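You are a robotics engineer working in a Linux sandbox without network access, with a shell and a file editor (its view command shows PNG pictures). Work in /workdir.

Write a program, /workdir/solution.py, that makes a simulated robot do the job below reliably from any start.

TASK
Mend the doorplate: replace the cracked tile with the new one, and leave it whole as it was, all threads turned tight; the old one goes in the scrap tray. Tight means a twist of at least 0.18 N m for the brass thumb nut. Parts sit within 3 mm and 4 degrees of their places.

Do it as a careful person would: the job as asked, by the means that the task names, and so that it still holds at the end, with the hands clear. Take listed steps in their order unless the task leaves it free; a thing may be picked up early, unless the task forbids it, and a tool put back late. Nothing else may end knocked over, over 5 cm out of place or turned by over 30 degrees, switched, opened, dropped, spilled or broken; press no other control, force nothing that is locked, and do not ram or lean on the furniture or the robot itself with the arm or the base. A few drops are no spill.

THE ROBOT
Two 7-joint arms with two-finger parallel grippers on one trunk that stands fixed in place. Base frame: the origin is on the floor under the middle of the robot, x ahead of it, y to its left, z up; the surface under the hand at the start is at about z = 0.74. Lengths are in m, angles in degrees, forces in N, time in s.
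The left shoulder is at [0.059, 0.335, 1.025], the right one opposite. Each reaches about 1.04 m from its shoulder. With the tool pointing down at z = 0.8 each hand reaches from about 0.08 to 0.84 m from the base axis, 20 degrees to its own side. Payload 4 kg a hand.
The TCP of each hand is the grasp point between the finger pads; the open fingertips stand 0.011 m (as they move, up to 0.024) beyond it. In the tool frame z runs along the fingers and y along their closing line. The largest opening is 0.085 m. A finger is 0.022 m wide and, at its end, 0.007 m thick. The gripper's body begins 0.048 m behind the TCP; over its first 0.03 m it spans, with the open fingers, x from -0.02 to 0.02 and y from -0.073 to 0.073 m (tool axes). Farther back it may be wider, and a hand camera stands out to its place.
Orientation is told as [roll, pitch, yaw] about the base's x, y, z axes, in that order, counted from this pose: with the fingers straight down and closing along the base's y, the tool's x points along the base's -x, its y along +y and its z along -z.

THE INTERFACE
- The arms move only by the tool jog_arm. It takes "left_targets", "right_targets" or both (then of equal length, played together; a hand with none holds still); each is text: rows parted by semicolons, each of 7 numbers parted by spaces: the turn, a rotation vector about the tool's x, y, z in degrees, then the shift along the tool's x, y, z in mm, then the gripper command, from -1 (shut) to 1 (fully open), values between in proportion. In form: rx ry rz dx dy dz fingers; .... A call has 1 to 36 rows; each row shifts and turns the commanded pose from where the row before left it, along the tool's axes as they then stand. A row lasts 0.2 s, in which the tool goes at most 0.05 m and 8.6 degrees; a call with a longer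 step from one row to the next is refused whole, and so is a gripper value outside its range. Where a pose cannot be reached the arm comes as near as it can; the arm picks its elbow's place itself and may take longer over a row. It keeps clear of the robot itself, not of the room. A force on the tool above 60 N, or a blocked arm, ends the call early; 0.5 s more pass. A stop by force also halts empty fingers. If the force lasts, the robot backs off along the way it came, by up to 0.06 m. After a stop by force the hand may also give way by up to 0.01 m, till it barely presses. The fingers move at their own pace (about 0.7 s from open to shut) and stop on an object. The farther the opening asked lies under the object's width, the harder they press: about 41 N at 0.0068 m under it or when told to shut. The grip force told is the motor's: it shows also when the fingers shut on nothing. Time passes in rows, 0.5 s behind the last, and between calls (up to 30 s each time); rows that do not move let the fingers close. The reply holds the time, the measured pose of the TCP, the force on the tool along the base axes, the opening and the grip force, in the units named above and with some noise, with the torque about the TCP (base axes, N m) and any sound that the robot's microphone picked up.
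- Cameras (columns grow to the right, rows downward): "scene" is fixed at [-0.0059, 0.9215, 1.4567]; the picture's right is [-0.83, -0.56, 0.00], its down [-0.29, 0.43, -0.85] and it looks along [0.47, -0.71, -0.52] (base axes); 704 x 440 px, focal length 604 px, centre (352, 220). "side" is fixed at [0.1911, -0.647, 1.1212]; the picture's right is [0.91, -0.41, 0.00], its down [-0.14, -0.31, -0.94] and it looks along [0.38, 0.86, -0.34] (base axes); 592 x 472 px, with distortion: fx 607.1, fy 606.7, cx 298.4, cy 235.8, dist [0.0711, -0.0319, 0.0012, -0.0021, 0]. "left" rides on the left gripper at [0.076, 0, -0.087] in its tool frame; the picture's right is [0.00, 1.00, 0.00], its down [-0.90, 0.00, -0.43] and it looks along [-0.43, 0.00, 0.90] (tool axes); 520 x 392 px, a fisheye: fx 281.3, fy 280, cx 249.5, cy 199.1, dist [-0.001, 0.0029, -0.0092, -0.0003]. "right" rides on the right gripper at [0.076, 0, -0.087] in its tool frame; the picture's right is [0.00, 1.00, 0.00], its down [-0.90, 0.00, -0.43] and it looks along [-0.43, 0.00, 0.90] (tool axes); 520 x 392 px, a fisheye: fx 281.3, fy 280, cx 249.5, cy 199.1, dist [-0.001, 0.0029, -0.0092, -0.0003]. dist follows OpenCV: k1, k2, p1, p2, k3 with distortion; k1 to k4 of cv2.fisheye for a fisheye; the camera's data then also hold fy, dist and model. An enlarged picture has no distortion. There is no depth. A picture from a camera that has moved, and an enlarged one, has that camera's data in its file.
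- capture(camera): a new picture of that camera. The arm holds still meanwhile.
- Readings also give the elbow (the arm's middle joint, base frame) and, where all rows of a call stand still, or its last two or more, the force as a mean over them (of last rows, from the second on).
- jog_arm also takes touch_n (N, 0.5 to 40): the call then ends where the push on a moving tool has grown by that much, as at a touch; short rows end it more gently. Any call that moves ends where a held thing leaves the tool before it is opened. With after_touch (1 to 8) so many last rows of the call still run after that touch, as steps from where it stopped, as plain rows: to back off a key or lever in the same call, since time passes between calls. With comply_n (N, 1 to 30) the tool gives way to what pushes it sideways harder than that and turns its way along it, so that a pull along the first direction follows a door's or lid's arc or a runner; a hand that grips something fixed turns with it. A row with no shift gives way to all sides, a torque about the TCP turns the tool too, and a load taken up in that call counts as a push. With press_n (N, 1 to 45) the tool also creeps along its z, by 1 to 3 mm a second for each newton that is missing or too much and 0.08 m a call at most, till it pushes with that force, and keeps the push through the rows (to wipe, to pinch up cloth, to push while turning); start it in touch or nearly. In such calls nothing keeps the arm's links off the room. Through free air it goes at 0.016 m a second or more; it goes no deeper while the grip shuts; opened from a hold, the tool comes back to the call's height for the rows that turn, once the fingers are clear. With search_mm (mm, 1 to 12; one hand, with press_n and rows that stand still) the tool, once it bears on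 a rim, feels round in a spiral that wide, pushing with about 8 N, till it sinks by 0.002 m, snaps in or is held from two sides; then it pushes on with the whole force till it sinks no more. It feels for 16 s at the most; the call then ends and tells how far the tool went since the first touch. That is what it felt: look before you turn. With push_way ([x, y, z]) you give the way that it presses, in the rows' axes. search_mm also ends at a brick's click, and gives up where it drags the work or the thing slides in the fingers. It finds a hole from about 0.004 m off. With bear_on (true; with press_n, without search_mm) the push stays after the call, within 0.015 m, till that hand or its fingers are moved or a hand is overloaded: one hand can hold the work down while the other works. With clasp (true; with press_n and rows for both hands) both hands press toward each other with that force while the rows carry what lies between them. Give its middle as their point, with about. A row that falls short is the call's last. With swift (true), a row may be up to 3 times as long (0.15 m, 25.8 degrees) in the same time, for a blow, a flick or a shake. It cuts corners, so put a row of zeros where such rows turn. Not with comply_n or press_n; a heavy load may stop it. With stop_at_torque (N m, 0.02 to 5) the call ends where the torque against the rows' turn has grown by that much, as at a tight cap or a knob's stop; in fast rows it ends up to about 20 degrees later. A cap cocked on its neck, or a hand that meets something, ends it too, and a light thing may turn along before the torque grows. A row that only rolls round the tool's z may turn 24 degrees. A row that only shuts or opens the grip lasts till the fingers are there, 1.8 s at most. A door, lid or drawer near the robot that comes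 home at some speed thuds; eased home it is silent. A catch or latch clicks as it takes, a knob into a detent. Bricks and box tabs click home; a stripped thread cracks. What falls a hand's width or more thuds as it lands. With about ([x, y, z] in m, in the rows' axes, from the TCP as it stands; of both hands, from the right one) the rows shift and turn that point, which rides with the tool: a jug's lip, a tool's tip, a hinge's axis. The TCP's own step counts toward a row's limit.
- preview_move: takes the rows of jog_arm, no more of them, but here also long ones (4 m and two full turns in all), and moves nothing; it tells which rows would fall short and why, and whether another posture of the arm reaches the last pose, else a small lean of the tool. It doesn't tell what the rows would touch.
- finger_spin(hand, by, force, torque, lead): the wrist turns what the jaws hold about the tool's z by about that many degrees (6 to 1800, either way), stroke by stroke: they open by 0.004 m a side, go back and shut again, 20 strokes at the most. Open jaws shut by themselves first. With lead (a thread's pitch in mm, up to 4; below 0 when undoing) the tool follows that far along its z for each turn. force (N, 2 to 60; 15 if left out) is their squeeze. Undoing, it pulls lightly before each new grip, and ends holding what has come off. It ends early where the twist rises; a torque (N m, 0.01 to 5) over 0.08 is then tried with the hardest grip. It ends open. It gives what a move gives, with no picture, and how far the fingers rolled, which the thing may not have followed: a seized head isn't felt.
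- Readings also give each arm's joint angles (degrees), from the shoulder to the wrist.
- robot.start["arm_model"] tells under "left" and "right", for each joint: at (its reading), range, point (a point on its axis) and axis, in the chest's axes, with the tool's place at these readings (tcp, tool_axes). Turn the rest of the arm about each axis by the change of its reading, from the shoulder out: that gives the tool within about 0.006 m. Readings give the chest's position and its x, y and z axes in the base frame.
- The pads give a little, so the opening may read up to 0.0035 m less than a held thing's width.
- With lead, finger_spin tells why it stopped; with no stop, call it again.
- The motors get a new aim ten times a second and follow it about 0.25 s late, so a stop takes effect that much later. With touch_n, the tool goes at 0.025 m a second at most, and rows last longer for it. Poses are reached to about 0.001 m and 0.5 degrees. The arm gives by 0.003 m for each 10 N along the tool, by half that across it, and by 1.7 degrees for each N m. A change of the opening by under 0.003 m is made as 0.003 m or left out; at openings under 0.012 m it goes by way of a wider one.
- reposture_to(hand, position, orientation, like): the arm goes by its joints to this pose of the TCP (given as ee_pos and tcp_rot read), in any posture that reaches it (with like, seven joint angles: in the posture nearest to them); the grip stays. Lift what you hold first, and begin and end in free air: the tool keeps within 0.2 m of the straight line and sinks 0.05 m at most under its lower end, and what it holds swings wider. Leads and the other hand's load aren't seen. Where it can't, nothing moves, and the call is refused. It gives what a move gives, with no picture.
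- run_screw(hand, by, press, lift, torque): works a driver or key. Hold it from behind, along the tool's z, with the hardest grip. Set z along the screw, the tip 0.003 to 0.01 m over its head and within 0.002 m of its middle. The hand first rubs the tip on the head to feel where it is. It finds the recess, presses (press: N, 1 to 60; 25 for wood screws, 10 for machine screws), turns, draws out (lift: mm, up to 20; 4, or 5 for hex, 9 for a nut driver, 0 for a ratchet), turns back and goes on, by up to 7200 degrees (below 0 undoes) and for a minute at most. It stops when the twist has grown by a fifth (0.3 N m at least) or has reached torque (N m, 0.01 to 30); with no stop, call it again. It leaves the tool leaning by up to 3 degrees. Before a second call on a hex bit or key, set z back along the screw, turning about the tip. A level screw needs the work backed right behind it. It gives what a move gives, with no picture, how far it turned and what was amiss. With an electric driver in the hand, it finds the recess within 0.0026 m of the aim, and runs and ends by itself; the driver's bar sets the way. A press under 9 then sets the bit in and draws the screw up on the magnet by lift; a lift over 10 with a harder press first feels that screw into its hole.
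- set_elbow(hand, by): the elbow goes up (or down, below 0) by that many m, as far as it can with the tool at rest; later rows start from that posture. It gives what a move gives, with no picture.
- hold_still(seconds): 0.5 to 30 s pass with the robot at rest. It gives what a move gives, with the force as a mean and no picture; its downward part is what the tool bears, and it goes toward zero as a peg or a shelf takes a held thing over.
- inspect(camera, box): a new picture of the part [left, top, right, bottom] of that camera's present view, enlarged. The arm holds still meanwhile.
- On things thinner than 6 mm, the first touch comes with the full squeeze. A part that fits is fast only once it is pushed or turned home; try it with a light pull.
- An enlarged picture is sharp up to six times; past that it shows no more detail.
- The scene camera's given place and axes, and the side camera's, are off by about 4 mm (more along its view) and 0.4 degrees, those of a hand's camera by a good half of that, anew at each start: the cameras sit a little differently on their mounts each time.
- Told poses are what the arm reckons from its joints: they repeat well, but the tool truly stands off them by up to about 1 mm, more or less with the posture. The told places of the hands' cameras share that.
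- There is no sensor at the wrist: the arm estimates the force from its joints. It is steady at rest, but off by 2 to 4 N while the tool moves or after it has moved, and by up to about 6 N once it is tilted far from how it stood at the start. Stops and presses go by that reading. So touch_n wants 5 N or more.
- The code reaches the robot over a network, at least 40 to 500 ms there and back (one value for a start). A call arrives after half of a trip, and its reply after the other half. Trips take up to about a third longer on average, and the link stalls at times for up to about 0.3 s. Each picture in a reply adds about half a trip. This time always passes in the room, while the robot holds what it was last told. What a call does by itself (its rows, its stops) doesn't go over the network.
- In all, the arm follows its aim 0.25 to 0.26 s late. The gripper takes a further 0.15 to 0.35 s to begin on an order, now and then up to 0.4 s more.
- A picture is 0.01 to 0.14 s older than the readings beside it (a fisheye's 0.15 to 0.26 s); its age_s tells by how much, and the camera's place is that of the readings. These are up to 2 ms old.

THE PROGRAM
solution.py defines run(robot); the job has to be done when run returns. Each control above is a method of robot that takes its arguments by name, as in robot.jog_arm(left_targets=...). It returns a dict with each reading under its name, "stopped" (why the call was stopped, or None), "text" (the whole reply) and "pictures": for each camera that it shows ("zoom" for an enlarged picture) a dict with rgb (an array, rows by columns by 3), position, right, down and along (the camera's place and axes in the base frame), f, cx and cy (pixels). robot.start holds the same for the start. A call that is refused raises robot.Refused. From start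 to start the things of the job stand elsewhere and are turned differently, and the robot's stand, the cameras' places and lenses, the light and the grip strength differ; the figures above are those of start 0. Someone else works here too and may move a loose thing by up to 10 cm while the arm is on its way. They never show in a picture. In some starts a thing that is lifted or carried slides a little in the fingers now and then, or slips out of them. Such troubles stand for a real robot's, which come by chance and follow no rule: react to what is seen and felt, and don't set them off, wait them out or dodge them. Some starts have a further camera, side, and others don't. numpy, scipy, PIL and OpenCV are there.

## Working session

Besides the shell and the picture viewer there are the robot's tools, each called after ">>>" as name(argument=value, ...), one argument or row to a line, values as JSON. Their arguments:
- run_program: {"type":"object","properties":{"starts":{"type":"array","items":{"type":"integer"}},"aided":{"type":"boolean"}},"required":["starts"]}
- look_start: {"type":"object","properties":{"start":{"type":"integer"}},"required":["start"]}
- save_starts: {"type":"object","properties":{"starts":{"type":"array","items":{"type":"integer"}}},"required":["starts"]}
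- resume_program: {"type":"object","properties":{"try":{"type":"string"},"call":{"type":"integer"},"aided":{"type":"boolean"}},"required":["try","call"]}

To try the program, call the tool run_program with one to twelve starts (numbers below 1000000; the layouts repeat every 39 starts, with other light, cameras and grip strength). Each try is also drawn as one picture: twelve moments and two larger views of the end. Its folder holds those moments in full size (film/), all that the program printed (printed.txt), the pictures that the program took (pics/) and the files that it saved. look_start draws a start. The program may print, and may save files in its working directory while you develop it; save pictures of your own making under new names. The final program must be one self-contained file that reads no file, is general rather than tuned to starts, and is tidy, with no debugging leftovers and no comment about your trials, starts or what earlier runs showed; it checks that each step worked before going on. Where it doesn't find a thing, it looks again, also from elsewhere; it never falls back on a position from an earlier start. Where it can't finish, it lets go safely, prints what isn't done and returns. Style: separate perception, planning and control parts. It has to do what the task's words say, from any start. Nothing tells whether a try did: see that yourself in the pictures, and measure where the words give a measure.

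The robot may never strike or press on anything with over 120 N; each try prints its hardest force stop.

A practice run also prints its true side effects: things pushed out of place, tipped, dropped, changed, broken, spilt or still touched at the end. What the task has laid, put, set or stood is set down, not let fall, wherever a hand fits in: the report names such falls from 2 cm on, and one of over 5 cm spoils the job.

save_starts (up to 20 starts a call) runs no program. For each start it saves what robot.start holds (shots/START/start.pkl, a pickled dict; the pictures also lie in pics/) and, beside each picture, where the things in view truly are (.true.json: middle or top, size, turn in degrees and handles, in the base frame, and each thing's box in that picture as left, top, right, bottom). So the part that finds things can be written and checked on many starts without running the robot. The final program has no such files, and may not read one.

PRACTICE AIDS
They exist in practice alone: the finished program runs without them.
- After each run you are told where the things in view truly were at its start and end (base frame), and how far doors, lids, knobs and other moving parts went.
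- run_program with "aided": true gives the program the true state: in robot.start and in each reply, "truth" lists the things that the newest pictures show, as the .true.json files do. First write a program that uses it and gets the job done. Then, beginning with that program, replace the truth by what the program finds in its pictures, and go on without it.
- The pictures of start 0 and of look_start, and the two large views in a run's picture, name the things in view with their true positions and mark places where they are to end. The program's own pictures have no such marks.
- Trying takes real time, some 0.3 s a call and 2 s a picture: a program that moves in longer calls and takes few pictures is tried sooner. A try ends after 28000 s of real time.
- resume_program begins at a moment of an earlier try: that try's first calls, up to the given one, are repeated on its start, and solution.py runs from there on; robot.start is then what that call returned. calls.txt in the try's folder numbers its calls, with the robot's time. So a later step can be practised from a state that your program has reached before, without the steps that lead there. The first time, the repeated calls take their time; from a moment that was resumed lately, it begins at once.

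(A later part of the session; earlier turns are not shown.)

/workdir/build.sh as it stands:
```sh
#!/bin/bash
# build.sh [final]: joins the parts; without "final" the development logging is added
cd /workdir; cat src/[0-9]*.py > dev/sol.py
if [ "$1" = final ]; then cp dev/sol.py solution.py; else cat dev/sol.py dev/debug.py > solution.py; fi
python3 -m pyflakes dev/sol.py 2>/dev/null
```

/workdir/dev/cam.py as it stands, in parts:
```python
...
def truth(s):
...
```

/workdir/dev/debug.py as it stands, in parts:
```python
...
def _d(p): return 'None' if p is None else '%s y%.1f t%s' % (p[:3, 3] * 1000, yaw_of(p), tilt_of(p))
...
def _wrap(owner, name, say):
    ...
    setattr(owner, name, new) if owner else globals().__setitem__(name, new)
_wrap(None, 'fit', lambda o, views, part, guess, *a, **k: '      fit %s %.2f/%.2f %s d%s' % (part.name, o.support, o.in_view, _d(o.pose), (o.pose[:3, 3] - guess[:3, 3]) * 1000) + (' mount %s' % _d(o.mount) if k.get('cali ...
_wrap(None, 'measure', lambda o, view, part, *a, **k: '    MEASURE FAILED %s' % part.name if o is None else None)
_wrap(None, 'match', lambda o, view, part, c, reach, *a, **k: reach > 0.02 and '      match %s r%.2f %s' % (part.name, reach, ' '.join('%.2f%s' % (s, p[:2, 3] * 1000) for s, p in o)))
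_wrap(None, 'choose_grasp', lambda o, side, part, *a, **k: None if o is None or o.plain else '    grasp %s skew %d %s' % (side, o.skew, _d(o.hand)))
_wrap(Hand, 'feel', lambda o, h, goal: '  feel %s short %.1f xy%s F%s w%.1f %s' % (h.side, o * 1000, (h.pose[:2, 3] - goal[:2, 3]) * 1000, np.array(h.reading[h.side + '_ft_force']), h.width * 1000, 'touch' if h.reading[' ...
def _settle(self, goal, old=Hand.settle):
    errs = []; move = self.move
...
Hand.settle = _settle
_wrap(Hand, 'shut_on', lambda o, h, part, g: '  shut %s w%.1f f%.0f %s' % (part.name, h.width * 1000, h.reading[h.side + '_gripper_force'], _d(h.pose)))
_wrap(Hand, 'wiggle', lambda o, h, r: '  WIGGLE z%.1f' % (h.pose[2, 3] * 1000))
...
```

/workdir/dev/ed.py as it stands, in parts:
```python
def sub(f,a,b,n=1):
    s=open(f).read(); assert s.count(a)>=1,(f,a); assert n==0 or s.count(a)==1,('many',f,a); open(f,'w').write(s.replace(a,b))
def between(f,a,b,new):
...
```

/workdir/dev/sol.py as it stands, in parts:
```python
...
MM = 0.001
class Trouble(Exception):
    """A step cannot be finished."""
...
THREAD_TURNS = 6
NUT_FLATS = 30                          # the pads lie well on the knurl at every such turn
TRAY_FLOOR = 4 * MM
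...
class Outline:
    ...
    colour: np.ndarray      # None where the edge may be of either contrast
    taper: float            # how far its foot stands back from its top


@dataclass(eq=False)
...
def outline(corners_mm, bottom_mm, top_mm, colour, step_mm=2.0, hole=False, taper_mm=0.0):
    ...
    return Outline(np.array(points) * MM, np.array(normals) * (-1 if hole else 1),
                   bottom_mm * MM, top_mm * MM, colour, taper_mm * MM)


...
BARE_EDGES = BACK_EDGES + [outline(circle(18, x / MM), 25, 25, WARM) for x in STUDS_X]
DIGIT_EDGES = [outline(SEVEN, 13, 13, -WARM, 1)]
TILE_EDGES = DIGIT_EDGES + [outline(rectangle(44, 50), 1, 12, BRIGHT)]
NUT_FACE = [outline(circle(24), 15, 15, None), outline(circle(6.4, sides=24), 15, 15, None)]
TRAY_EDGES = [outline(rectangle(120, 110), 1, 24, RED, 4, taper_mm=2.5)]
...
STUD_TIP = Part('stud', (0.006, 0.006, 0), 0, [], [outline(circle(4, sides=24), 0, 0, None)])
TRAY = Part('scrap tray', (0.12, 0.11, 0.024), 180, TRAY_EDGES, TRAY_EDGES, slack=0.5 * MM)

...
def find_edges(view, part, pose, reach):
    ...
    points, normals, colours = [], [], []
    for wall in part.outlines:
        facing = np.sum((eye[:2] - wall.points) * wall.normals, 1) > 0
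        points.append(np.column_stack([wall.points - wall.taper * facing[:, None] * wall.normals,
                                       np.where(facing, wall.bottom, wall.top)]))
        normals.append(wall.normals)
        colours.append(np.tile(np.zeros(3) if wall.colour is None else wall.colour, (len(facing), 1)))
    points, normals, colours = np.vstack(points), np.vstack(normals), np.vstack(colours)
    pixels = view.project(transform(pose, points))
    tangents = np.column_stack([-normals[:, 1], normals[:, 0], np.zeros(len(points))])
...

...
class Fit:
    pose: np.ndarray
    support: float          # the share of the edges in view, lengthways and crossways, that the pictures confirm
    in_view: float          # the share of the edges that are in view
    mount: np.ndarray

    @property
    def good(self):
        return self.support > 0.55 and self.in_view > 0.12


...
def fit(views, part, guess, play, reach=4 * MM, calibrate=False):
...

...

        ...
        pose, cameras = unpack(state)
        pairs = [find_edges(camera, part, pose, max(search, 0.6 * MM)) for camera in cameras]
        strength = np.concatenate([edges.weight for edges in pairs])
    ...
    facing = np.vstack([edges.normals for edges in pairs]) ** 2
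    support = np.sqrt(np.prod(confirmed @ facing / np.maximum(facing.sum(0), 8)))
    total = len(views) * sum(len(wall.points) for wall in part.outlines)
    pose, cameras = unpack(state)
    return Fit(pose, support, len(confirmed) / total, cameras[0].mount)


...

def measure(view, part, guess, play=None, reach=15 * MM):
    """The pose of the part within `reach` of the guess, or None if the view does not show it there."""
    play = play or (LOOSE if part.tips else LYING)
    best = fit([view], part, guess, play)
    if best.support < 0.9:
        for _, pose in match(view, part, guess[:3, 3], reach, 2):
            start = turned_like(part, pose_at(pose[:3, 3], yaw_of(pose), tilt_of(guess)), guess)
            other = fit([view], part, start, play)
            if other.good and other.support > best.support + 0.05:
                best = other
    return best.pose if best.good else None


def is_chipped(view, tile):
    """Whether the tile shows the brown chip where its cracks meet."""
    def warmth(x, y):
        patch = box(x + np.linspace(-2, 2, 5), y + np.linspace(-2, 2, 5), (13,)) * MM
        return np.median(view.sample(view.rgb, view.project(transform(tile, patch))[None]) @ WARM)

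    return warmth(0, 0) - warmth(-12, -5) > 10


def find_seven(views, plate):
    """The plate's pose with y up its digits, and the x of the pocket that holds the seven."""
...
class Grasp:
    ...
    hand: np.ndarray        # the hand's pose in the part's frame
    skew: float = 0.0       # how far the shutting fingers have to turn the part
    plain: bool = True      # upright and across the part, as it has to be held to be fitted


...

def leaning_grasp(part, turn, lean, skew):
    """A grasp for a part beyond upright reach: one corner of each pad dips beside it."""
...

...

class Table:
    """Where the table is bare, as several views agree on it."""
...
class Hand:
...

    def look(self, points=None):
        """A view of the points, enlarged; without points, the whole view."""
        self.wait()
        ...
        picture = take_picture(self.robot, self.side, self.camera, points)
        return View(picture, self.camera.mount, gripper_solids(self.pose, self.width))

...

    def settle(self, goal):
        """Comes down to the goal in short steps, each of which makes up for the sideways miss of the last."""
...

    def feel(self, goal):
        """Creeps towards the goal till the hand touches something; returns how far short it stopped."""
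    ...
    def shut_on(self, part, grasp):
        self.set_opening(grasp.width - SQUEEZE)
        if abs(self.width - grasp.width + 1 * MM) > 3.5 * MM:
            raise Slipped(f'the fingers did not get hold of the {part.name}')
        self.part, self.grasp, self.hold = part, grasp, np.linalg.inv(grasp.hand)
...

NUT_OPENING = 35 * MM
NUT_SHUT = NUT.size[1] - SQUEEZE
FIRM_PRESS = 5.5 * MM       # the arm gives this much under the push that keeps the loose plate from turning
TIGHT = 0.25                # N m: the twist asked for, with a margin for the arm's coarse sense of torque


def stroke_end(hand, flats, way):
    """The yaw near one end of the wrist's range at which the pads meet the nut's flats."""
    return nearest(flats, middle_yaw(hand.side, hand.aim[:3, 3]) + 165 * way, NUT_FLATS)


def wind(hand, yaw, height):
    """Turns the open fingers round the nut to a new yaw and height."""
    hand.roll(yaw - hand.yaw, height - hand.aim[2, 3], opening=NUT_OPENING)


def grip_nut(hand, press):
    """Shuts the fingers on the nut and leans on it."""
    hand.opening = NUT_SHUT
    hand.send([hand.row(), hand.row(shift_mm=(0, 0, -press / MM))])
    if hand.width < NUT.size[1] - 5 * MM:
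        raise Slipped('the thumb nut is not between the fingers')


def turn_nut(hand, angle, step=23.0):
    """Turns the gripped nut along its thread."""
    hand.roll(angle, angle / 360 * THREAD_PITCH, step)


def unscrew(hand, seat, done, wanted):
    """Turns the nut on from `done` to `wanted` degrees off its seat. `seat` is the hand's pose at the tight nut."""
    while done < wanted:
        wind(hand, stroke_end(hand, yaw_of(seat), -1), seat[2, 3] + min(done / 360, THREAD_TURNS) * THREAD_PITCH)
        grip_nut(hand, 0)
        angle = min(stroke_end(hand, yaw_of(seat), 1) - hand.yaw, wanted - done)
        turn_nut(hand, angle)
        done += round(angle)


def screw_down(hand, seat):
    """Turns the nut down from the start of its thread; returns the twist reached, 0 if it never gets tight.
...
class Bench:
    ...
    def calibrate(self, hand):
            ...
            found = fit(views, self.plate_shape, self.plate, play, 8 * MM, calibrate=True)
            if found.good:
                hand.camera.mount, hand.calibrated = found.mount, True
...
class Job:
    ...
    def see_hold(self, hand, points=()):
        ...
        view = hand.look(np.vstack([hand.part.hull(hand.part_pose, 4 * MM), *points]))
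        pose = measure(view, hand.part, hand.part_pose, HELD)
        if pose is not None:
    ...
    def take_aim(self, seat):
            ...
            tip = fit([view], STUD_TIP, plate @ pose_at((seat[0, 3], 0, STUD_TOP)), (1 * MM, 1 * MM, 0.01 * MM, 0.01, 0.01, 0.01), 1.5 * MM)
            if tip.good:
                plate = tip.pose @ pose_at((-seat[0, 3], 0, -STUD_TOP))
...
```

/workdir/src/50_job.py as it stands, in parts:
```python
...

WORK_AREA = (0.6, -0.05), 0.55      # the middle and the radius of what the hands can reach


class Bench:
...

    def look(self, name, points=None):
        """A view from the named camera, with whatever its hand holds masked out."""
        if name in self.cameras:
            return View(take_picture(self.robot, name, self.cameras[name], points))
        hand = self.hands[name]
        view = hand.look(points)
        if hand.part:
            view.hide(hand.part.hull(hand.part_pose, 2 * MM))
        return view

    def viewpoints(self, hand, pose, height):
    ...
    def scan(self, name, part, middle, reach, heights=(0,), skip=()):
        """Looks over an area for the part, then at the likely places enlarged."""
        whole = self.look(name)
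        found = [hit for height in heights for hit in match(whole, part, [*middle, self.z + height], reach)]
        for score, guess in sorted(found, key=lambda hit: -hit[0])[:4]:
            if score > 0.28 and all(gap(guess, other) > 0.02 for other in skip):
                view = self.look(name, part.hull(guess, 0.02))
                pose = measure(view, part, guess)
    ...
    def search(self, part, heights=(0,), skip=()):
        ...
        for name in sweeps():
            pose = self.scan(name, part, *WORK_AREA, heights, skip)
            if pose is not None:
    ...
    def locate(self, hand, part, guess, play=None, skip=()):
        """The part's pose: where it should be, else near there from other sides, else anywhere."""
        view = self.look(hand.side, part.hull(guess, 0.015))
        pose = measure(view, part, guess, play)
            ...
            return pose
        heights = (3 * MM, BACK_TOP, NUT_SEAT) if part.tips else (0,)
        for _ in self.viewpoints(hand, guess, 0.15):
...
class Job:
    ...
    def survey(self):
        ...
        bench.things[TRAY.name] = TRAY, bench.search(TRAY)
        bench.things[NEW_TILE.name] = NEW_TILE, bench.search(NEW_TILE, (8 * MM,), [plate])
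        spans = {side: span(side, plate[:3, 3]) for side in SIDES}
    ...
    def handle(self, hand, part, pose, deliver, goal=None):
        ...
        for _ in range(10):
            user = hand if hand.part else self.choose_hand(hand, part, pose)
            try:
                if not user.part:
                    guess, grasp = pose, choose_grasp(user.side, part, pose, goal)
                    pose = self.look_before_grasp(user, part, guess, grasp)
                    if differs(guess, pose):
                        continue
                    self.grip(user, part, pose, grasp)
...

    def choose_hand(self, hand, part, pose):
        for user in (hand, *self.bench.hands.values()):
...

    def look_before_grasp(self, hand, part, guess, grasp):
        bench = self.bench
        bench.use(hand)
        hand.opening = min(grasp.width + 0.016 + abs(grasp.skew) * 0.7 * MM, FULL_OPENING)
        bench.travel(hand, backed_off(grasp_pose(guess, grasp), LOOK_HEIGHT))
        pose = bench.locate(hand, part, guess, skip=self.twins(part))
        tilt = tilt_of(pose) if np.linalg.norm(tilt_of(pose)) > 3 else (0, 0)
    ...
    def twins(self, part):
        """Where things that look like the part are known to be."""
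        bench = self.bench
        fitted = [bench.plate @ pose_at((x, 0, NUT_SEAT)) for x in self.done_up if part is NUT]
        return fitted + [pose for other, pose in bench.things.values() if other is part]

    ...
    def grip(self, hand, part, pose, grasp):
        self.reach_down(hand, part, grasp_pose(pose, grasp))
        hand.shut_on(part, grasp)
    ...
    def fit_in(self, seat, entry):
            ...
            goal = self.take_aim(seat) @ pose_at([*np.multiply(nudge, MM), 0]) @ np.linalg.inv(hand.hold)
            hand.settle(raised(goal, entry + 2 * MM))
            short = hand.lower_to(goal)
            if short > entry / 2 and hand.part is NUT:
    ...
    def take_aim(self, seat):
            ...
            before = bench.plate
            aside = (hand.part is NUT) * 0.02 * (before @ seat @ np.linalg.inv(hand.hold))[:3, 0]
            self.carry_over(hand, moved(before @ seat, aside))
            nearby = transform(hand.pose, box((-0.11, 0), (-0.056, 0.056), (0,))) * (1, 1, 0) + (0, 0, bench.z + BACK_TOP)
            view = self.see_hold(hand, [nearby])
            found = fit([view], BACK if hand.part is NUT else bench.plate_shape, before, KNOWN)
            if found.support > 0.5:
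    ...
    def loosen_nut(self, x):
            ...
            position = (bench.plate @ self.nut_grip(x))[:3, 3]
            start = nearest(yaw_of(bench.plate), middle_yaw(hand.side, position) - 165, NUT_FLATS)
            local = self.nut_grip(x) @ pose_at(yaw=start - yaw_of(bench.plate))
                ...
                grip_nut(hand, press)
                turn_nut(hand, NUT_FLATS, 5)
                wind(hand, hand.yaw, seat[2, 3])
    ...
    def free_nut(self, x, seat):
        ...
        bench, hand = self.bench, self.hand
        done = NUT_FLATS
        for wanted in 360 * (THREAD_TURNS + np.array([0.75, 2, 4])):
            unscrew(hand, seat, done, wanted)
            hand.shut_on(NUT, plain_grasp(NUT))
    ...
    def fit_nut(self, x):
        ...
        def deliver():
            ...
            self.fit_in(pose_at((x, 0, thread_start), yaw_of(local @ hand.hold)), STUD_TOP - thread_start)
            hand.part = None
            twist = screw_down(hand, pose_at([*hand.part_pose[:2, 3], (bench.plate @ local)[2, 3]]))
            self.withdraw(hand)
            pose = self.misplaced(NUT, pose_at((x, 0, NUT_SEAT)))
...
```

```bash
cd /workdir && cp -r src src_016 && python3 - <<'E'
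import sys; sys.path.insert(0,'dev')
from ed import *
# ---- shapes
sub(P,"NUT_FLATS = 30                          # the pads lie well on the knurl at every such turn","NUT_FLATS = 45                          # the pads lie well on the knurl at every such turn")
sub(P,"    taper: float            # how far its foot stands back from its top\n","    taper: float            # how far its foot stands back from its top\n    hole: bool              # a hole's foot lies in shadow: only its rim is measured\n")
sub(P,"bottom_mm * MM, top_mm * MM, colour, taper_mm * MM)","bottom_mm * MM, top_mm * MM, colour, taper_mm * MM, hole)")
sub(P,"DIGIT_EDGES = [outline(SEVEN, 13, 13, -WARM, 1)]\nTILE_EDGES = DIGIT_EDGES + [outline(rectangle(44, 50), 1, 12, BRIGHT)]","DIGIT_EDGES = [outline(SEVEN, 13, 13, -WARM, 1.5)]\nTILE_EDGES = DIGIT_EDGES + [outline(rectangle(44, 50), 1, 12, BRIGHT, 1.5)]")
sub(P,"NUT_FACE = [outline(circle(24), 15","NUT_FACE = [outline(circle(24.1), 15")
sub(P,"slack=0.5 * MM)","slack=0.8 * MM)")
# ---- perception
between(Q,"    for wall in part.outlines:\n        facing","    points, normals, colours = np.vstack","""    for wall in part.outlines:
        facing = np.sum((eye[:2] - wall.points) * wall.normals, 1) > 0
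        shown = ~facing if wall.hole else slice(None)
        points.append(np.column_stack([wall.points - wall.taper * facing[:, None] * wall.normals,
                                       np.where(facing, wall.bottom, wall.top)])[shown])
        normals.append(wall.normals[shown])
        colours.append(np.tile(np.zeros(3) if wall.colour is None else wall.colour, (len(normals[-1]), 1)))
""")
sub(Q,"max(search, 0.6 * MM))","max(search, 0.5 * MM + part.slack))")
between(Q,"def measure(","def is_chipped",'''def measure(view, part, guess, play=None, reach=15 * MM):
    """The pose of the part within `reach` of the guess, or None if the view does not show it there.

    A loose part counts as lying the way that was guessed, unless another height or tilt fits clearly better.
    """
    def starts():
        yield guess
        for _, pose in match(view, part, guess[:3, 3], reach, 2):
            yield turned_like(part, pose_at(pose[:3, 3], yaw_of(pose), tilt_of(guess)), guess)

    plays = [(play or LYING, 0.0)] + [(LOOSE, 0.08)] * bool(part.tips and not play)
    best, best_score = None, 0
    for start in starts():
        for freedom, handicap in plays:
            found = fit([view], part, start, freedom)
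            if found.good and found.support - handicap > best_score + 0.02:
                best, best_score = found.pose, found.support - handicap
            if best_score > 0.85:
                return best
    return best


''')
# ---- planning
sub(L,"    skew: float = 0.0       # how far the shutting fingers have to turn the part\n","    spare: float = 0.0      # how much wider the part is between pads that meet it askew\n")
between(L,"def leaning_grasp","class Table",'''def leaning_grasp(part, turn, lean, skew=0):
    """A grasp for a part beyond upright reach: one corner of each pad dips beside it."""
    width = part.size[0 if turn % 180 else 1]
    corner = pose_at((0, 0, 2.5 * MM), turn + skew) @ pose_at(tilt=(0, lean))
    hand = corner @ pose_at((-FINGER_WIDTH / 2, 0, finger_reach(width)))
    return Grasp(width, hand, 0.6 * MM * abs(skew) * bool(part.symmetry), False)


def choose_grasp(sides, part, pose, goal=None):
    """The side of the hand that takes the part most easily, and its grasp. Earlier sides are preferred."""
    def twist(side, grasp):
        return max(twist_of(side, place @ grasp.hand) for place in (pose, pose if goal is None else goal))

    choices = [(side, grasp) for side in sides
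               for grasp in sorted((plain_grasp(part, turn) for turn in (0, 180)), key=partial(twist, side))]
    if part is not FRAME:
        choices += [(side, leaning_grasp(part, turn, lean, skew)) for skew in (0, 10, -10, 20, -20)
                    for lean in range(10, 61, 5) for side in sides for turn in (0, 90, 180, 270)]
    for side, grasp in choices:
        hand = pose @ grasp.hand
        if reaches(side, backed_off(hand, LOOK_HEIGHT)) and reaches(side, raised(hand, CARRY_HEIGHT)):
            return side, grasp
    raise Trouble(f'the {part.name} lies out of reach')


''')
# ---- control
between(C,"    def settle(","    def feel(","")
sub(C,"        if abs(self.width - grasp.width + 1 * MM) > 3.5 * MM:\n","        if not -4.5 * MM < self.width - grasp.width < 2.5 * MM + grasp.spare:\n")
between(C,"NUT_OPENING = 35",None,'''NUT_OPENING = 35 * MM
NUT_SHUT = NUT.size[1] - SQUEEZE
FIRM_PRESS = 5.5 * MM       # the arm gives this much under the push that keeps the loose plate from turning
TIGHT = 0.25                # N m: the twist asked for, with a margin for the arm's coarse sense of torque


def stroke_end(hand, way):
    """The yaw near one end of the wrist's range at which the pads meet the nut's flats as they do now."""
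    return nearest(hand.yaw, middle_yaw(hand.side, hand.aim[:3, 3]) + 160 * way, NUT_FLATS)


def wind(hand, yaw, height):
    """Turns the open fingers round the nut to a new yaw and height."""
    hand.roll(yaw - hand.yaw, height - hand.aim[2, 3], opening=NUT_OPENING)


def grip_nut(hand, press=0.0):
    """Shuts the fingers on two flats of the nut and leans on it."""
    hand.set_opening(NUT_SHUT)
    if hand.width > NUT.size[1]:
        inward = np.sign(middle_yaw(hand.side, hand.aim[:3, 3]) - hand.yaw)
        wind(hand, hand.yaw + inward * NUT_FLATS / 2, hand.aim[2, 3])
        hand.set_opening(NUT_SHUT)
    if hand.width < NUT.size[1] - 5 * MM:
        raise Slipped('the thumb nut is not between the fingers')
    if press:
        hand.send([hand.row(shift_mm=(0, 0, -press / MM))])


def turn_nut(hand, angle, step=23.0):
    """Turns the gripped nut along its thread."""
    hand.roll(angle, angle / 360 * THREAD_PITCH, step)


def unscrew(hand, height, done, wanted):
    """Turns the nut on from `done` to `wanted` degrees off its seat, at which the TCP has the given height."""
    while done < wanted:
        wind(hand, stroke_end(hand, -1), height + min(done / 360, THREAD_TURNS) * THREAD_PITCH)
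        grip_nut(hand)
        angle = min(stroke_end(hand, 1) - hand.yaw, wanted - done)
        turn_nut(hand, angle)
        done += round(angle)


def screw_down(hand, height):
    """Turns the nut down from the start of its thread; returns the twist reached, 0 if it never gets tight.

    Torque can only be read at rest, so the last part of the way is gone in small steps.
    """
    to_go, idle = THREAD_TURNS * 360, []
    while to_go > -3 * 360:
        far = to_go > 120
        wind(hand, stroke_end(hand, 1), height + max(to_go, 0) / 360 * THREAD_PITCH)
        grip_nut(hand, 1.5 * MM if far else FIRM_PRESS)
        start, end = hand.yaw, stroke_end(hand, -1)
        if far:
            turn_nut(hand, -min(start - end, to_go - 75))
            idle.append(hand.torque)
        else:
            twist = tighten(hand, end, idle)
            if twist:
                return twist
        to_go -= start - hand.yaw
    return 0


def tighten(hand, end, idle):
    """Steps on to the yaw `end`, or till the nut is tight. `idle` gathers the torques read while it ran free.

    Single readings scatter, so only a very high one, or three high ones in a row, count.
    """
    twists = np.zeros(3)
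    while True:
        taking = twists[1:].max() > 0.6 * TIGHT
        if hand.yaw < end - 15 * taking + 1:
            return 0
        turn_nut(hand, -5 if taking else -min(15, hand.yaw - end), 8)
        twists = np.append(twists[1:], hand.torque - np.median(idle))
        if twists[2] > 1.8 * TIGHT or (twists[0] > 0.8 * TIGHT and twists[1:].mean() > TIGHT):
            return twists[1:].max()
        if twists[2] < TIGHT:
            idle.append(hand.torque)


''')
# ---- job
sub(J,'''    def look(self, name, points=None):
        """A view from the named camera, with whatever its hand holds masked out."""
        if name in self.cameras:
            return View(take_picture(self.robot, name, self.cameras[name], points))
        hand = self.hands[name]
        view = hand.look(points)
        if hand.part:
            view.hide(hand.part.hull(hand.part_pose, 2 * MM))
        return view
''','''    def look(self, name, points=None, hidden=()):
        """A view from the named camera, with the given solids and whatever its hand holds masked out."""
        if name in self.cameras:
            return View(take_picture(self.robot, name, self.cameras[name], points), hidden=hidden)
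        hand = self.hands[name]
        return hand.look(points, [*hidden, hand.part.hull(hand.part_pose, 2 * MM)] if hand.part else hidden)
''')
sub(C,'''    def look(self, points=None):
        """A view of the points, enlarged; without points, the whole view."""''','''    def look(self, points=None, hidden=()):
        """A view of the points, enlarged; without points, the whole view."""''')
sub(C,"gripper_solids(self.pose, self.width))","[*gripper_solids(self.pose, self.width), *hidden])")
sub(J,"skip=()","twins=()",0)
sub(J,"        whole = self.look(name)\n","        whole = self.look(name, hidden=twins)\n")
sub(J,"""            if score > 0.28 and all(gap(guess, other) > 0.02 for other in skip):
                view = self.look(name, part.hull(guess, 0.02))""","""            if score > 0.28:
                view = self.look(name, part.hull(guess, 0.02), twins)""")
sub(J,"heights, skip)","heights, twins)",0)
sub(J,"view = self.look(hand.side, part.hull(guess, 0.015))","view = self.look(hand.side, part.hull(guess, 0.015), twins)")
sub(J,"heights = (3 * MM, BACK_TOP, NUT_SEAT)","heights = (0, BACK_TOP, NUT_SEAT)")
sub(J,"(8 * MM,), [plate])","(8 * MM,), [BACK.hull(plate)])")
sub(J,"skip=self.twins(part)","twins=self.twins(part)",0)
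sub(J,'''        """Where things that look like the part are known to be."""
        bench = self.bench
        fitted = [bench.plate @ pose_at((x, 0, NUT_SEAT)) for x in self.done_up if part is NUT]
        return fitted + [pose for other, pose in bench.things.values() if other is part]''','''        """Solids that cover the things that look like the part."""
        bench = self.bench
        fitted = [bench.plate @ pose_at((x, 0, NUT_SEAT)) for x in self.done_up if part is NUT]
        return [part.hull(pose) for pose in fitted + [pose for other, pose in bench.things.values() if other is part]]''')
sub(J,'''            user = hand if hand.part else self.choose_hand(hand, part, pose)
            try:
                if not user.part:
                    guess, grasp = pose, choose_grasp(user.side, part, pose, goal)
                    pose = self.look_before_grasp(user, part, guess, grasp)
''','''            user = hand
            try:
                if not hand.part:
                    side, grasp = choose_grasp(sorted(SIDES, key=lambda side: side != hand.side), part, pose, goal)
                    user, guess = bench.hands[side], pose
                    pose = self.look_before_grasp(user, part, guess, grasp)
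''')
between(J,"    def choose_hand(","    def look_before_grasp","")
sub(J,"grasp.width + 0.016 + abs(grasp.skew) * 0.7 * MM","grasp.width + grasp.spare + 0.016")
sub(J,"grasp_pose(guess, grasp)","guess @ grasp.hand")
sub(J,"grasp_pose(pose, grasp)","pose @ grasp.hand")
sub(J,"            hand.settle(raised(goal, entry + 2 * MM))\n","            hand.go(raised(goal, entry + 10 * MM))\n            hand.go(raised(goal, entry + 3 * MM), 3 * MM)\n")
sub(J,"            aside = (hand.part is NUT) * 0.02 * (before @ seat @ np.linalg.inv(hand.hold))[:3, 0]\n",
 "            aside = (before @ seat @ np.linalg.inv(hand.hold))[:3, :2] @ ASIDE.get(hand.part, (0, 0))\n")
sub(J,"WORK_AREA = (0.6, -0.05), 0.55      # the middle and the radius of what the hands can reach\n","WORK_AREA = (0.6, -0.05), 0.55      # the middle and the radius of what the hands can reach\nASIDE = {NUT: (0.02, 0), FRAME: (0, 0.045)}     # how far along the hand's axes a part is held off, to bare its seat\n")
sub(J,"            nearby = transform(hand.pose, box((-0.11, 0), (-0.056, 0.056), (0,))) * (1, 1, 0) + (0, 0, bench.z + BACK_TOP)\n",
"            nearby = transform(moved(hand.pose, -aside), box((-0.11, 0), (-0.056, 0.056), (0,)))\n            nearby[:, 2] = bench.z + BACK_TOP\n")
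sub(J,"fit([view], BACK if hand.part is NUT else bench.plate_shape, before, KNOWN)","fit([view], bench.plate_shape, before, KNOWN)")
sub(J,"middle_yaw(hand.side, position) - 165, NUT_FLATS)","middle_yaw(hand.side, position) - 160, NUT_FLATS)")
sub(J,"turn_nut(hand, NUT_FLATS, 5)","turn_nut(hand, 30, 5)")
sub(J,"        done = NUT_FLATS\n","        done = 30\n")
sub(J,"unscrew(hand, seat, done, wanted)","unscrew(hand, seat[2, 3], done, wanted)")
sub(J,"""            hand.part = None
            twist = screw_down(hand, pose_at([*hand.part_pose[:2, 3], (bench.plate @ local)[2, 3]]))
""","""            centre = hand.part_pose[:2, 3]
            hand.let_go(NUT_OPENING - hand.width)
            hand.go(pose_at([*centre, hand.pose[2, 3]], hand.yaw))
            twist = screw_down(hand, (bench.plate @ local)[2, 3])
""")
# ---- debug
between(D,"def _settle(","_wrap(Hand, 'shut_on'","")
sub(D,"lambda o, side, part, *a, **k: None if o is None or o.plain else '    grasp %s skew %d %s' % (side, o.skew, _d(o.hand)))","lambda o, *a, **k: None if o[1].plain else '    grasp %s spare %d %s' % (o[0], o[1].spare * 1000, _d(o[1].hand)))")
E
./build.sh; cat dev/t6.py | head -40; sed -n 1,12p src/50_job.py
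```

```text
from t1 import *
from cam import truth
for s in range(39):
    st=pickle.load(open(f'shots/{s}/start.pkl','rb')); T=truth(s); line='%2d'%s
    for part,name,z in ((PLATE,'doorplate back',.74),(TILE,'new tile',.748),(TRAY,'scrap tray',.74)):
        line+=' |'
        for c in ('right','left','scene','side'):
            if c not in st['pictures']: line+='     -    '; continue
            v=View(st['pictures'][c]); m=match(v,part,[.6,-.05,z],.55,4)
            k=[i for i,x in enumerate(m) if np.linalg.norm(x[1][:2,3]-T[name]['centre'][:2])<.03]
            o=max(x[0] for i,x in enumerate(m) if i not in k[:1])
            line+=' %s %2d/%2d  '%(k[0] if k else '.',100*m[k[0]][0] if k else 0,100*o)
    print(line,flush=True)
# ======================================================================================
# The job
# ======================================================================================

WORK_AREA = (0.6, -0.05), 0.55      # the middle and the radius of what the hands can reach
ASIDE = {NUT: (0.02, 0), FRAME: (0, 0.045)}     # how far along the hand's axes a part is held off, to bare its seat


class Bench:
    """What is known of the things on the table, and the ways of looking that keep it up to date."""

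    def __init__(self, robot):
```

```bash
cd /workdir && python3 dev/t10.py && python3 - <<'E'
import sys; sys.path.insert(0,'dev')
from sol import *; from cam import truth
for s in (1,24,25,27,30):
    t=truth(s)['new tile']; p=pose_at([*t['centre'][:2],0.748],t['yaw'])
    side,g=choose_grasp(['right','left'],NEW_TILE,p); print(s,side,g.spare,tilt_of(g.hand),yaw_of(g.hand))
E
```

```text
016_start3 149 0.873212459828649 [555.6 -70.4 739.1]
016_start30 319 0.9684340522907895 [ 663.9 -163.5  765.1]
016_start3 216 0.6473443062212805 [378.8 -72.5 751.7]
016_start3 170 0.6708513585185607 [379.6 -72.8 751.7]
016_start30 269 0.573042799593697 [ 664.5 -164.4  793.4]
016_start30 434 0.7067014438890492 [ 666.  -162.   740.5]
1 right 0.0 [-0. 50.] 0.0
24 right 0.0 [-3.00000000e+01  6.66133815e-15] 89.99999999999999
25 right 0.005999999999999999 [-8.68240888 49.24038765] 9.999999999999998
27 right 0.0 [ 4.50000000e+01 -9.99200722e-15] -90.00000000000001
30 right 0.0 [-3.00000000e+01  6.66133815e-15] 89.99999999999999
```

```bash
cd /workdir && python3 - <<'E'
import sys; sys.path.insert(0,'dev')
from ed import *
sub(P,"DIGIT_EDGES = [outline(SEVEN, 13, 13, -WARM, 1.5)]\nTILE_EDGES = DIGIT_EDGES + [outline(rectangle(44, 50), 1, 12, BRIGHT, 1.5)]","DIGIT_EDGES = [outline(SEVEN, 13, 13, -WARM, 1)]\nTILE_EDGES = DIGIT_EDGES + [outline(rectangle(44, 50), 1, 12, BRIGHT)]")
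sub(Q,"""    support: float          # the share of the edges in view, lengthways and crossways, that the pictures confirm
    in_view: float          # the share of the edges that are in view
    mount: np.ndarray

    @property
    def good(self):
        return self.support > 0.55 and self.in_view > 0.12
""","""    support: float          # the share of the edges in view, lengthways and crossways, that the pictures confirm
    mount: np.ndarray


SURE, LIKELY = 0.55, 0.4    # the support that tells a part from other things, and that places a part known to be there
""")
sub(Q,"""    support = np.sqrt(np.prod(confirmed @ facing / np.maximum(facing.sum(0), 8)))
    total = len(views) * sum(len(wall.points) for wall in part.outlines)
    pose, cameras = unpack(state)
    return Fit(pose, support, len(confirmed) / total, cameras[0].mount)""","""    too_few = max(8, 0.07 * len(views) * sum(len(wall.points) for wall in part.outlines))
    pose, cameras = unpack(state)
    return Fit(pose, np.sqrt(np.prod(confirmed @ facing / np.maximum(facing.sum(0), too_few))), cameras[0].mount)""")
sub(Q,"play=None, reach=15 * MM):","play=None, reach=15 * MM, least=SURE):")
sub(Q,"if found.good and found.support","if found.support > least and found.support")
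sub(J,"if found.good:","if found.support > SURE:")
sub(J,"if tip.good:","if tip.support > SURE:")
sub(J,"hand.part_pose, HELD)","hand.part_pose, HELD, least=LIKELY)")
sub(D,"%.2f/%.2f %s d%s' % (part.name, o.support, o.in_view,","%.2f %s d%s' % (part.name, o.support,")
E
grep -h "fit " runs/016_*/log.txt | awk '{for(i=1;i<=NF;i++) if($i ~ /^[01]\.[0-9]+\/[01]/){split($i,a,"/"); if(a[1]>0.5 && a[2]<0.35) print $4,$5,$i}}' | sort | uniq -c | head -20; ./build.sh; grep -n "\.good\|in_view" src/*.py
```

```text
      1 doorplate 0.58/0.32 0.58/0.32
      2 doorplate 0.60/0.23 0.60/0.23
      2 doorplate 0.63/0.28 0.63/0.28
      2 doorplate 0.63/0.31 0.63/0.31
      2 doorplate 0.64/0.27 0.64/0.27
      1 doorplate 0.69/0.25 0.69/0.25
      4 doorplate 1.00/0.34 1.00/0.34
```

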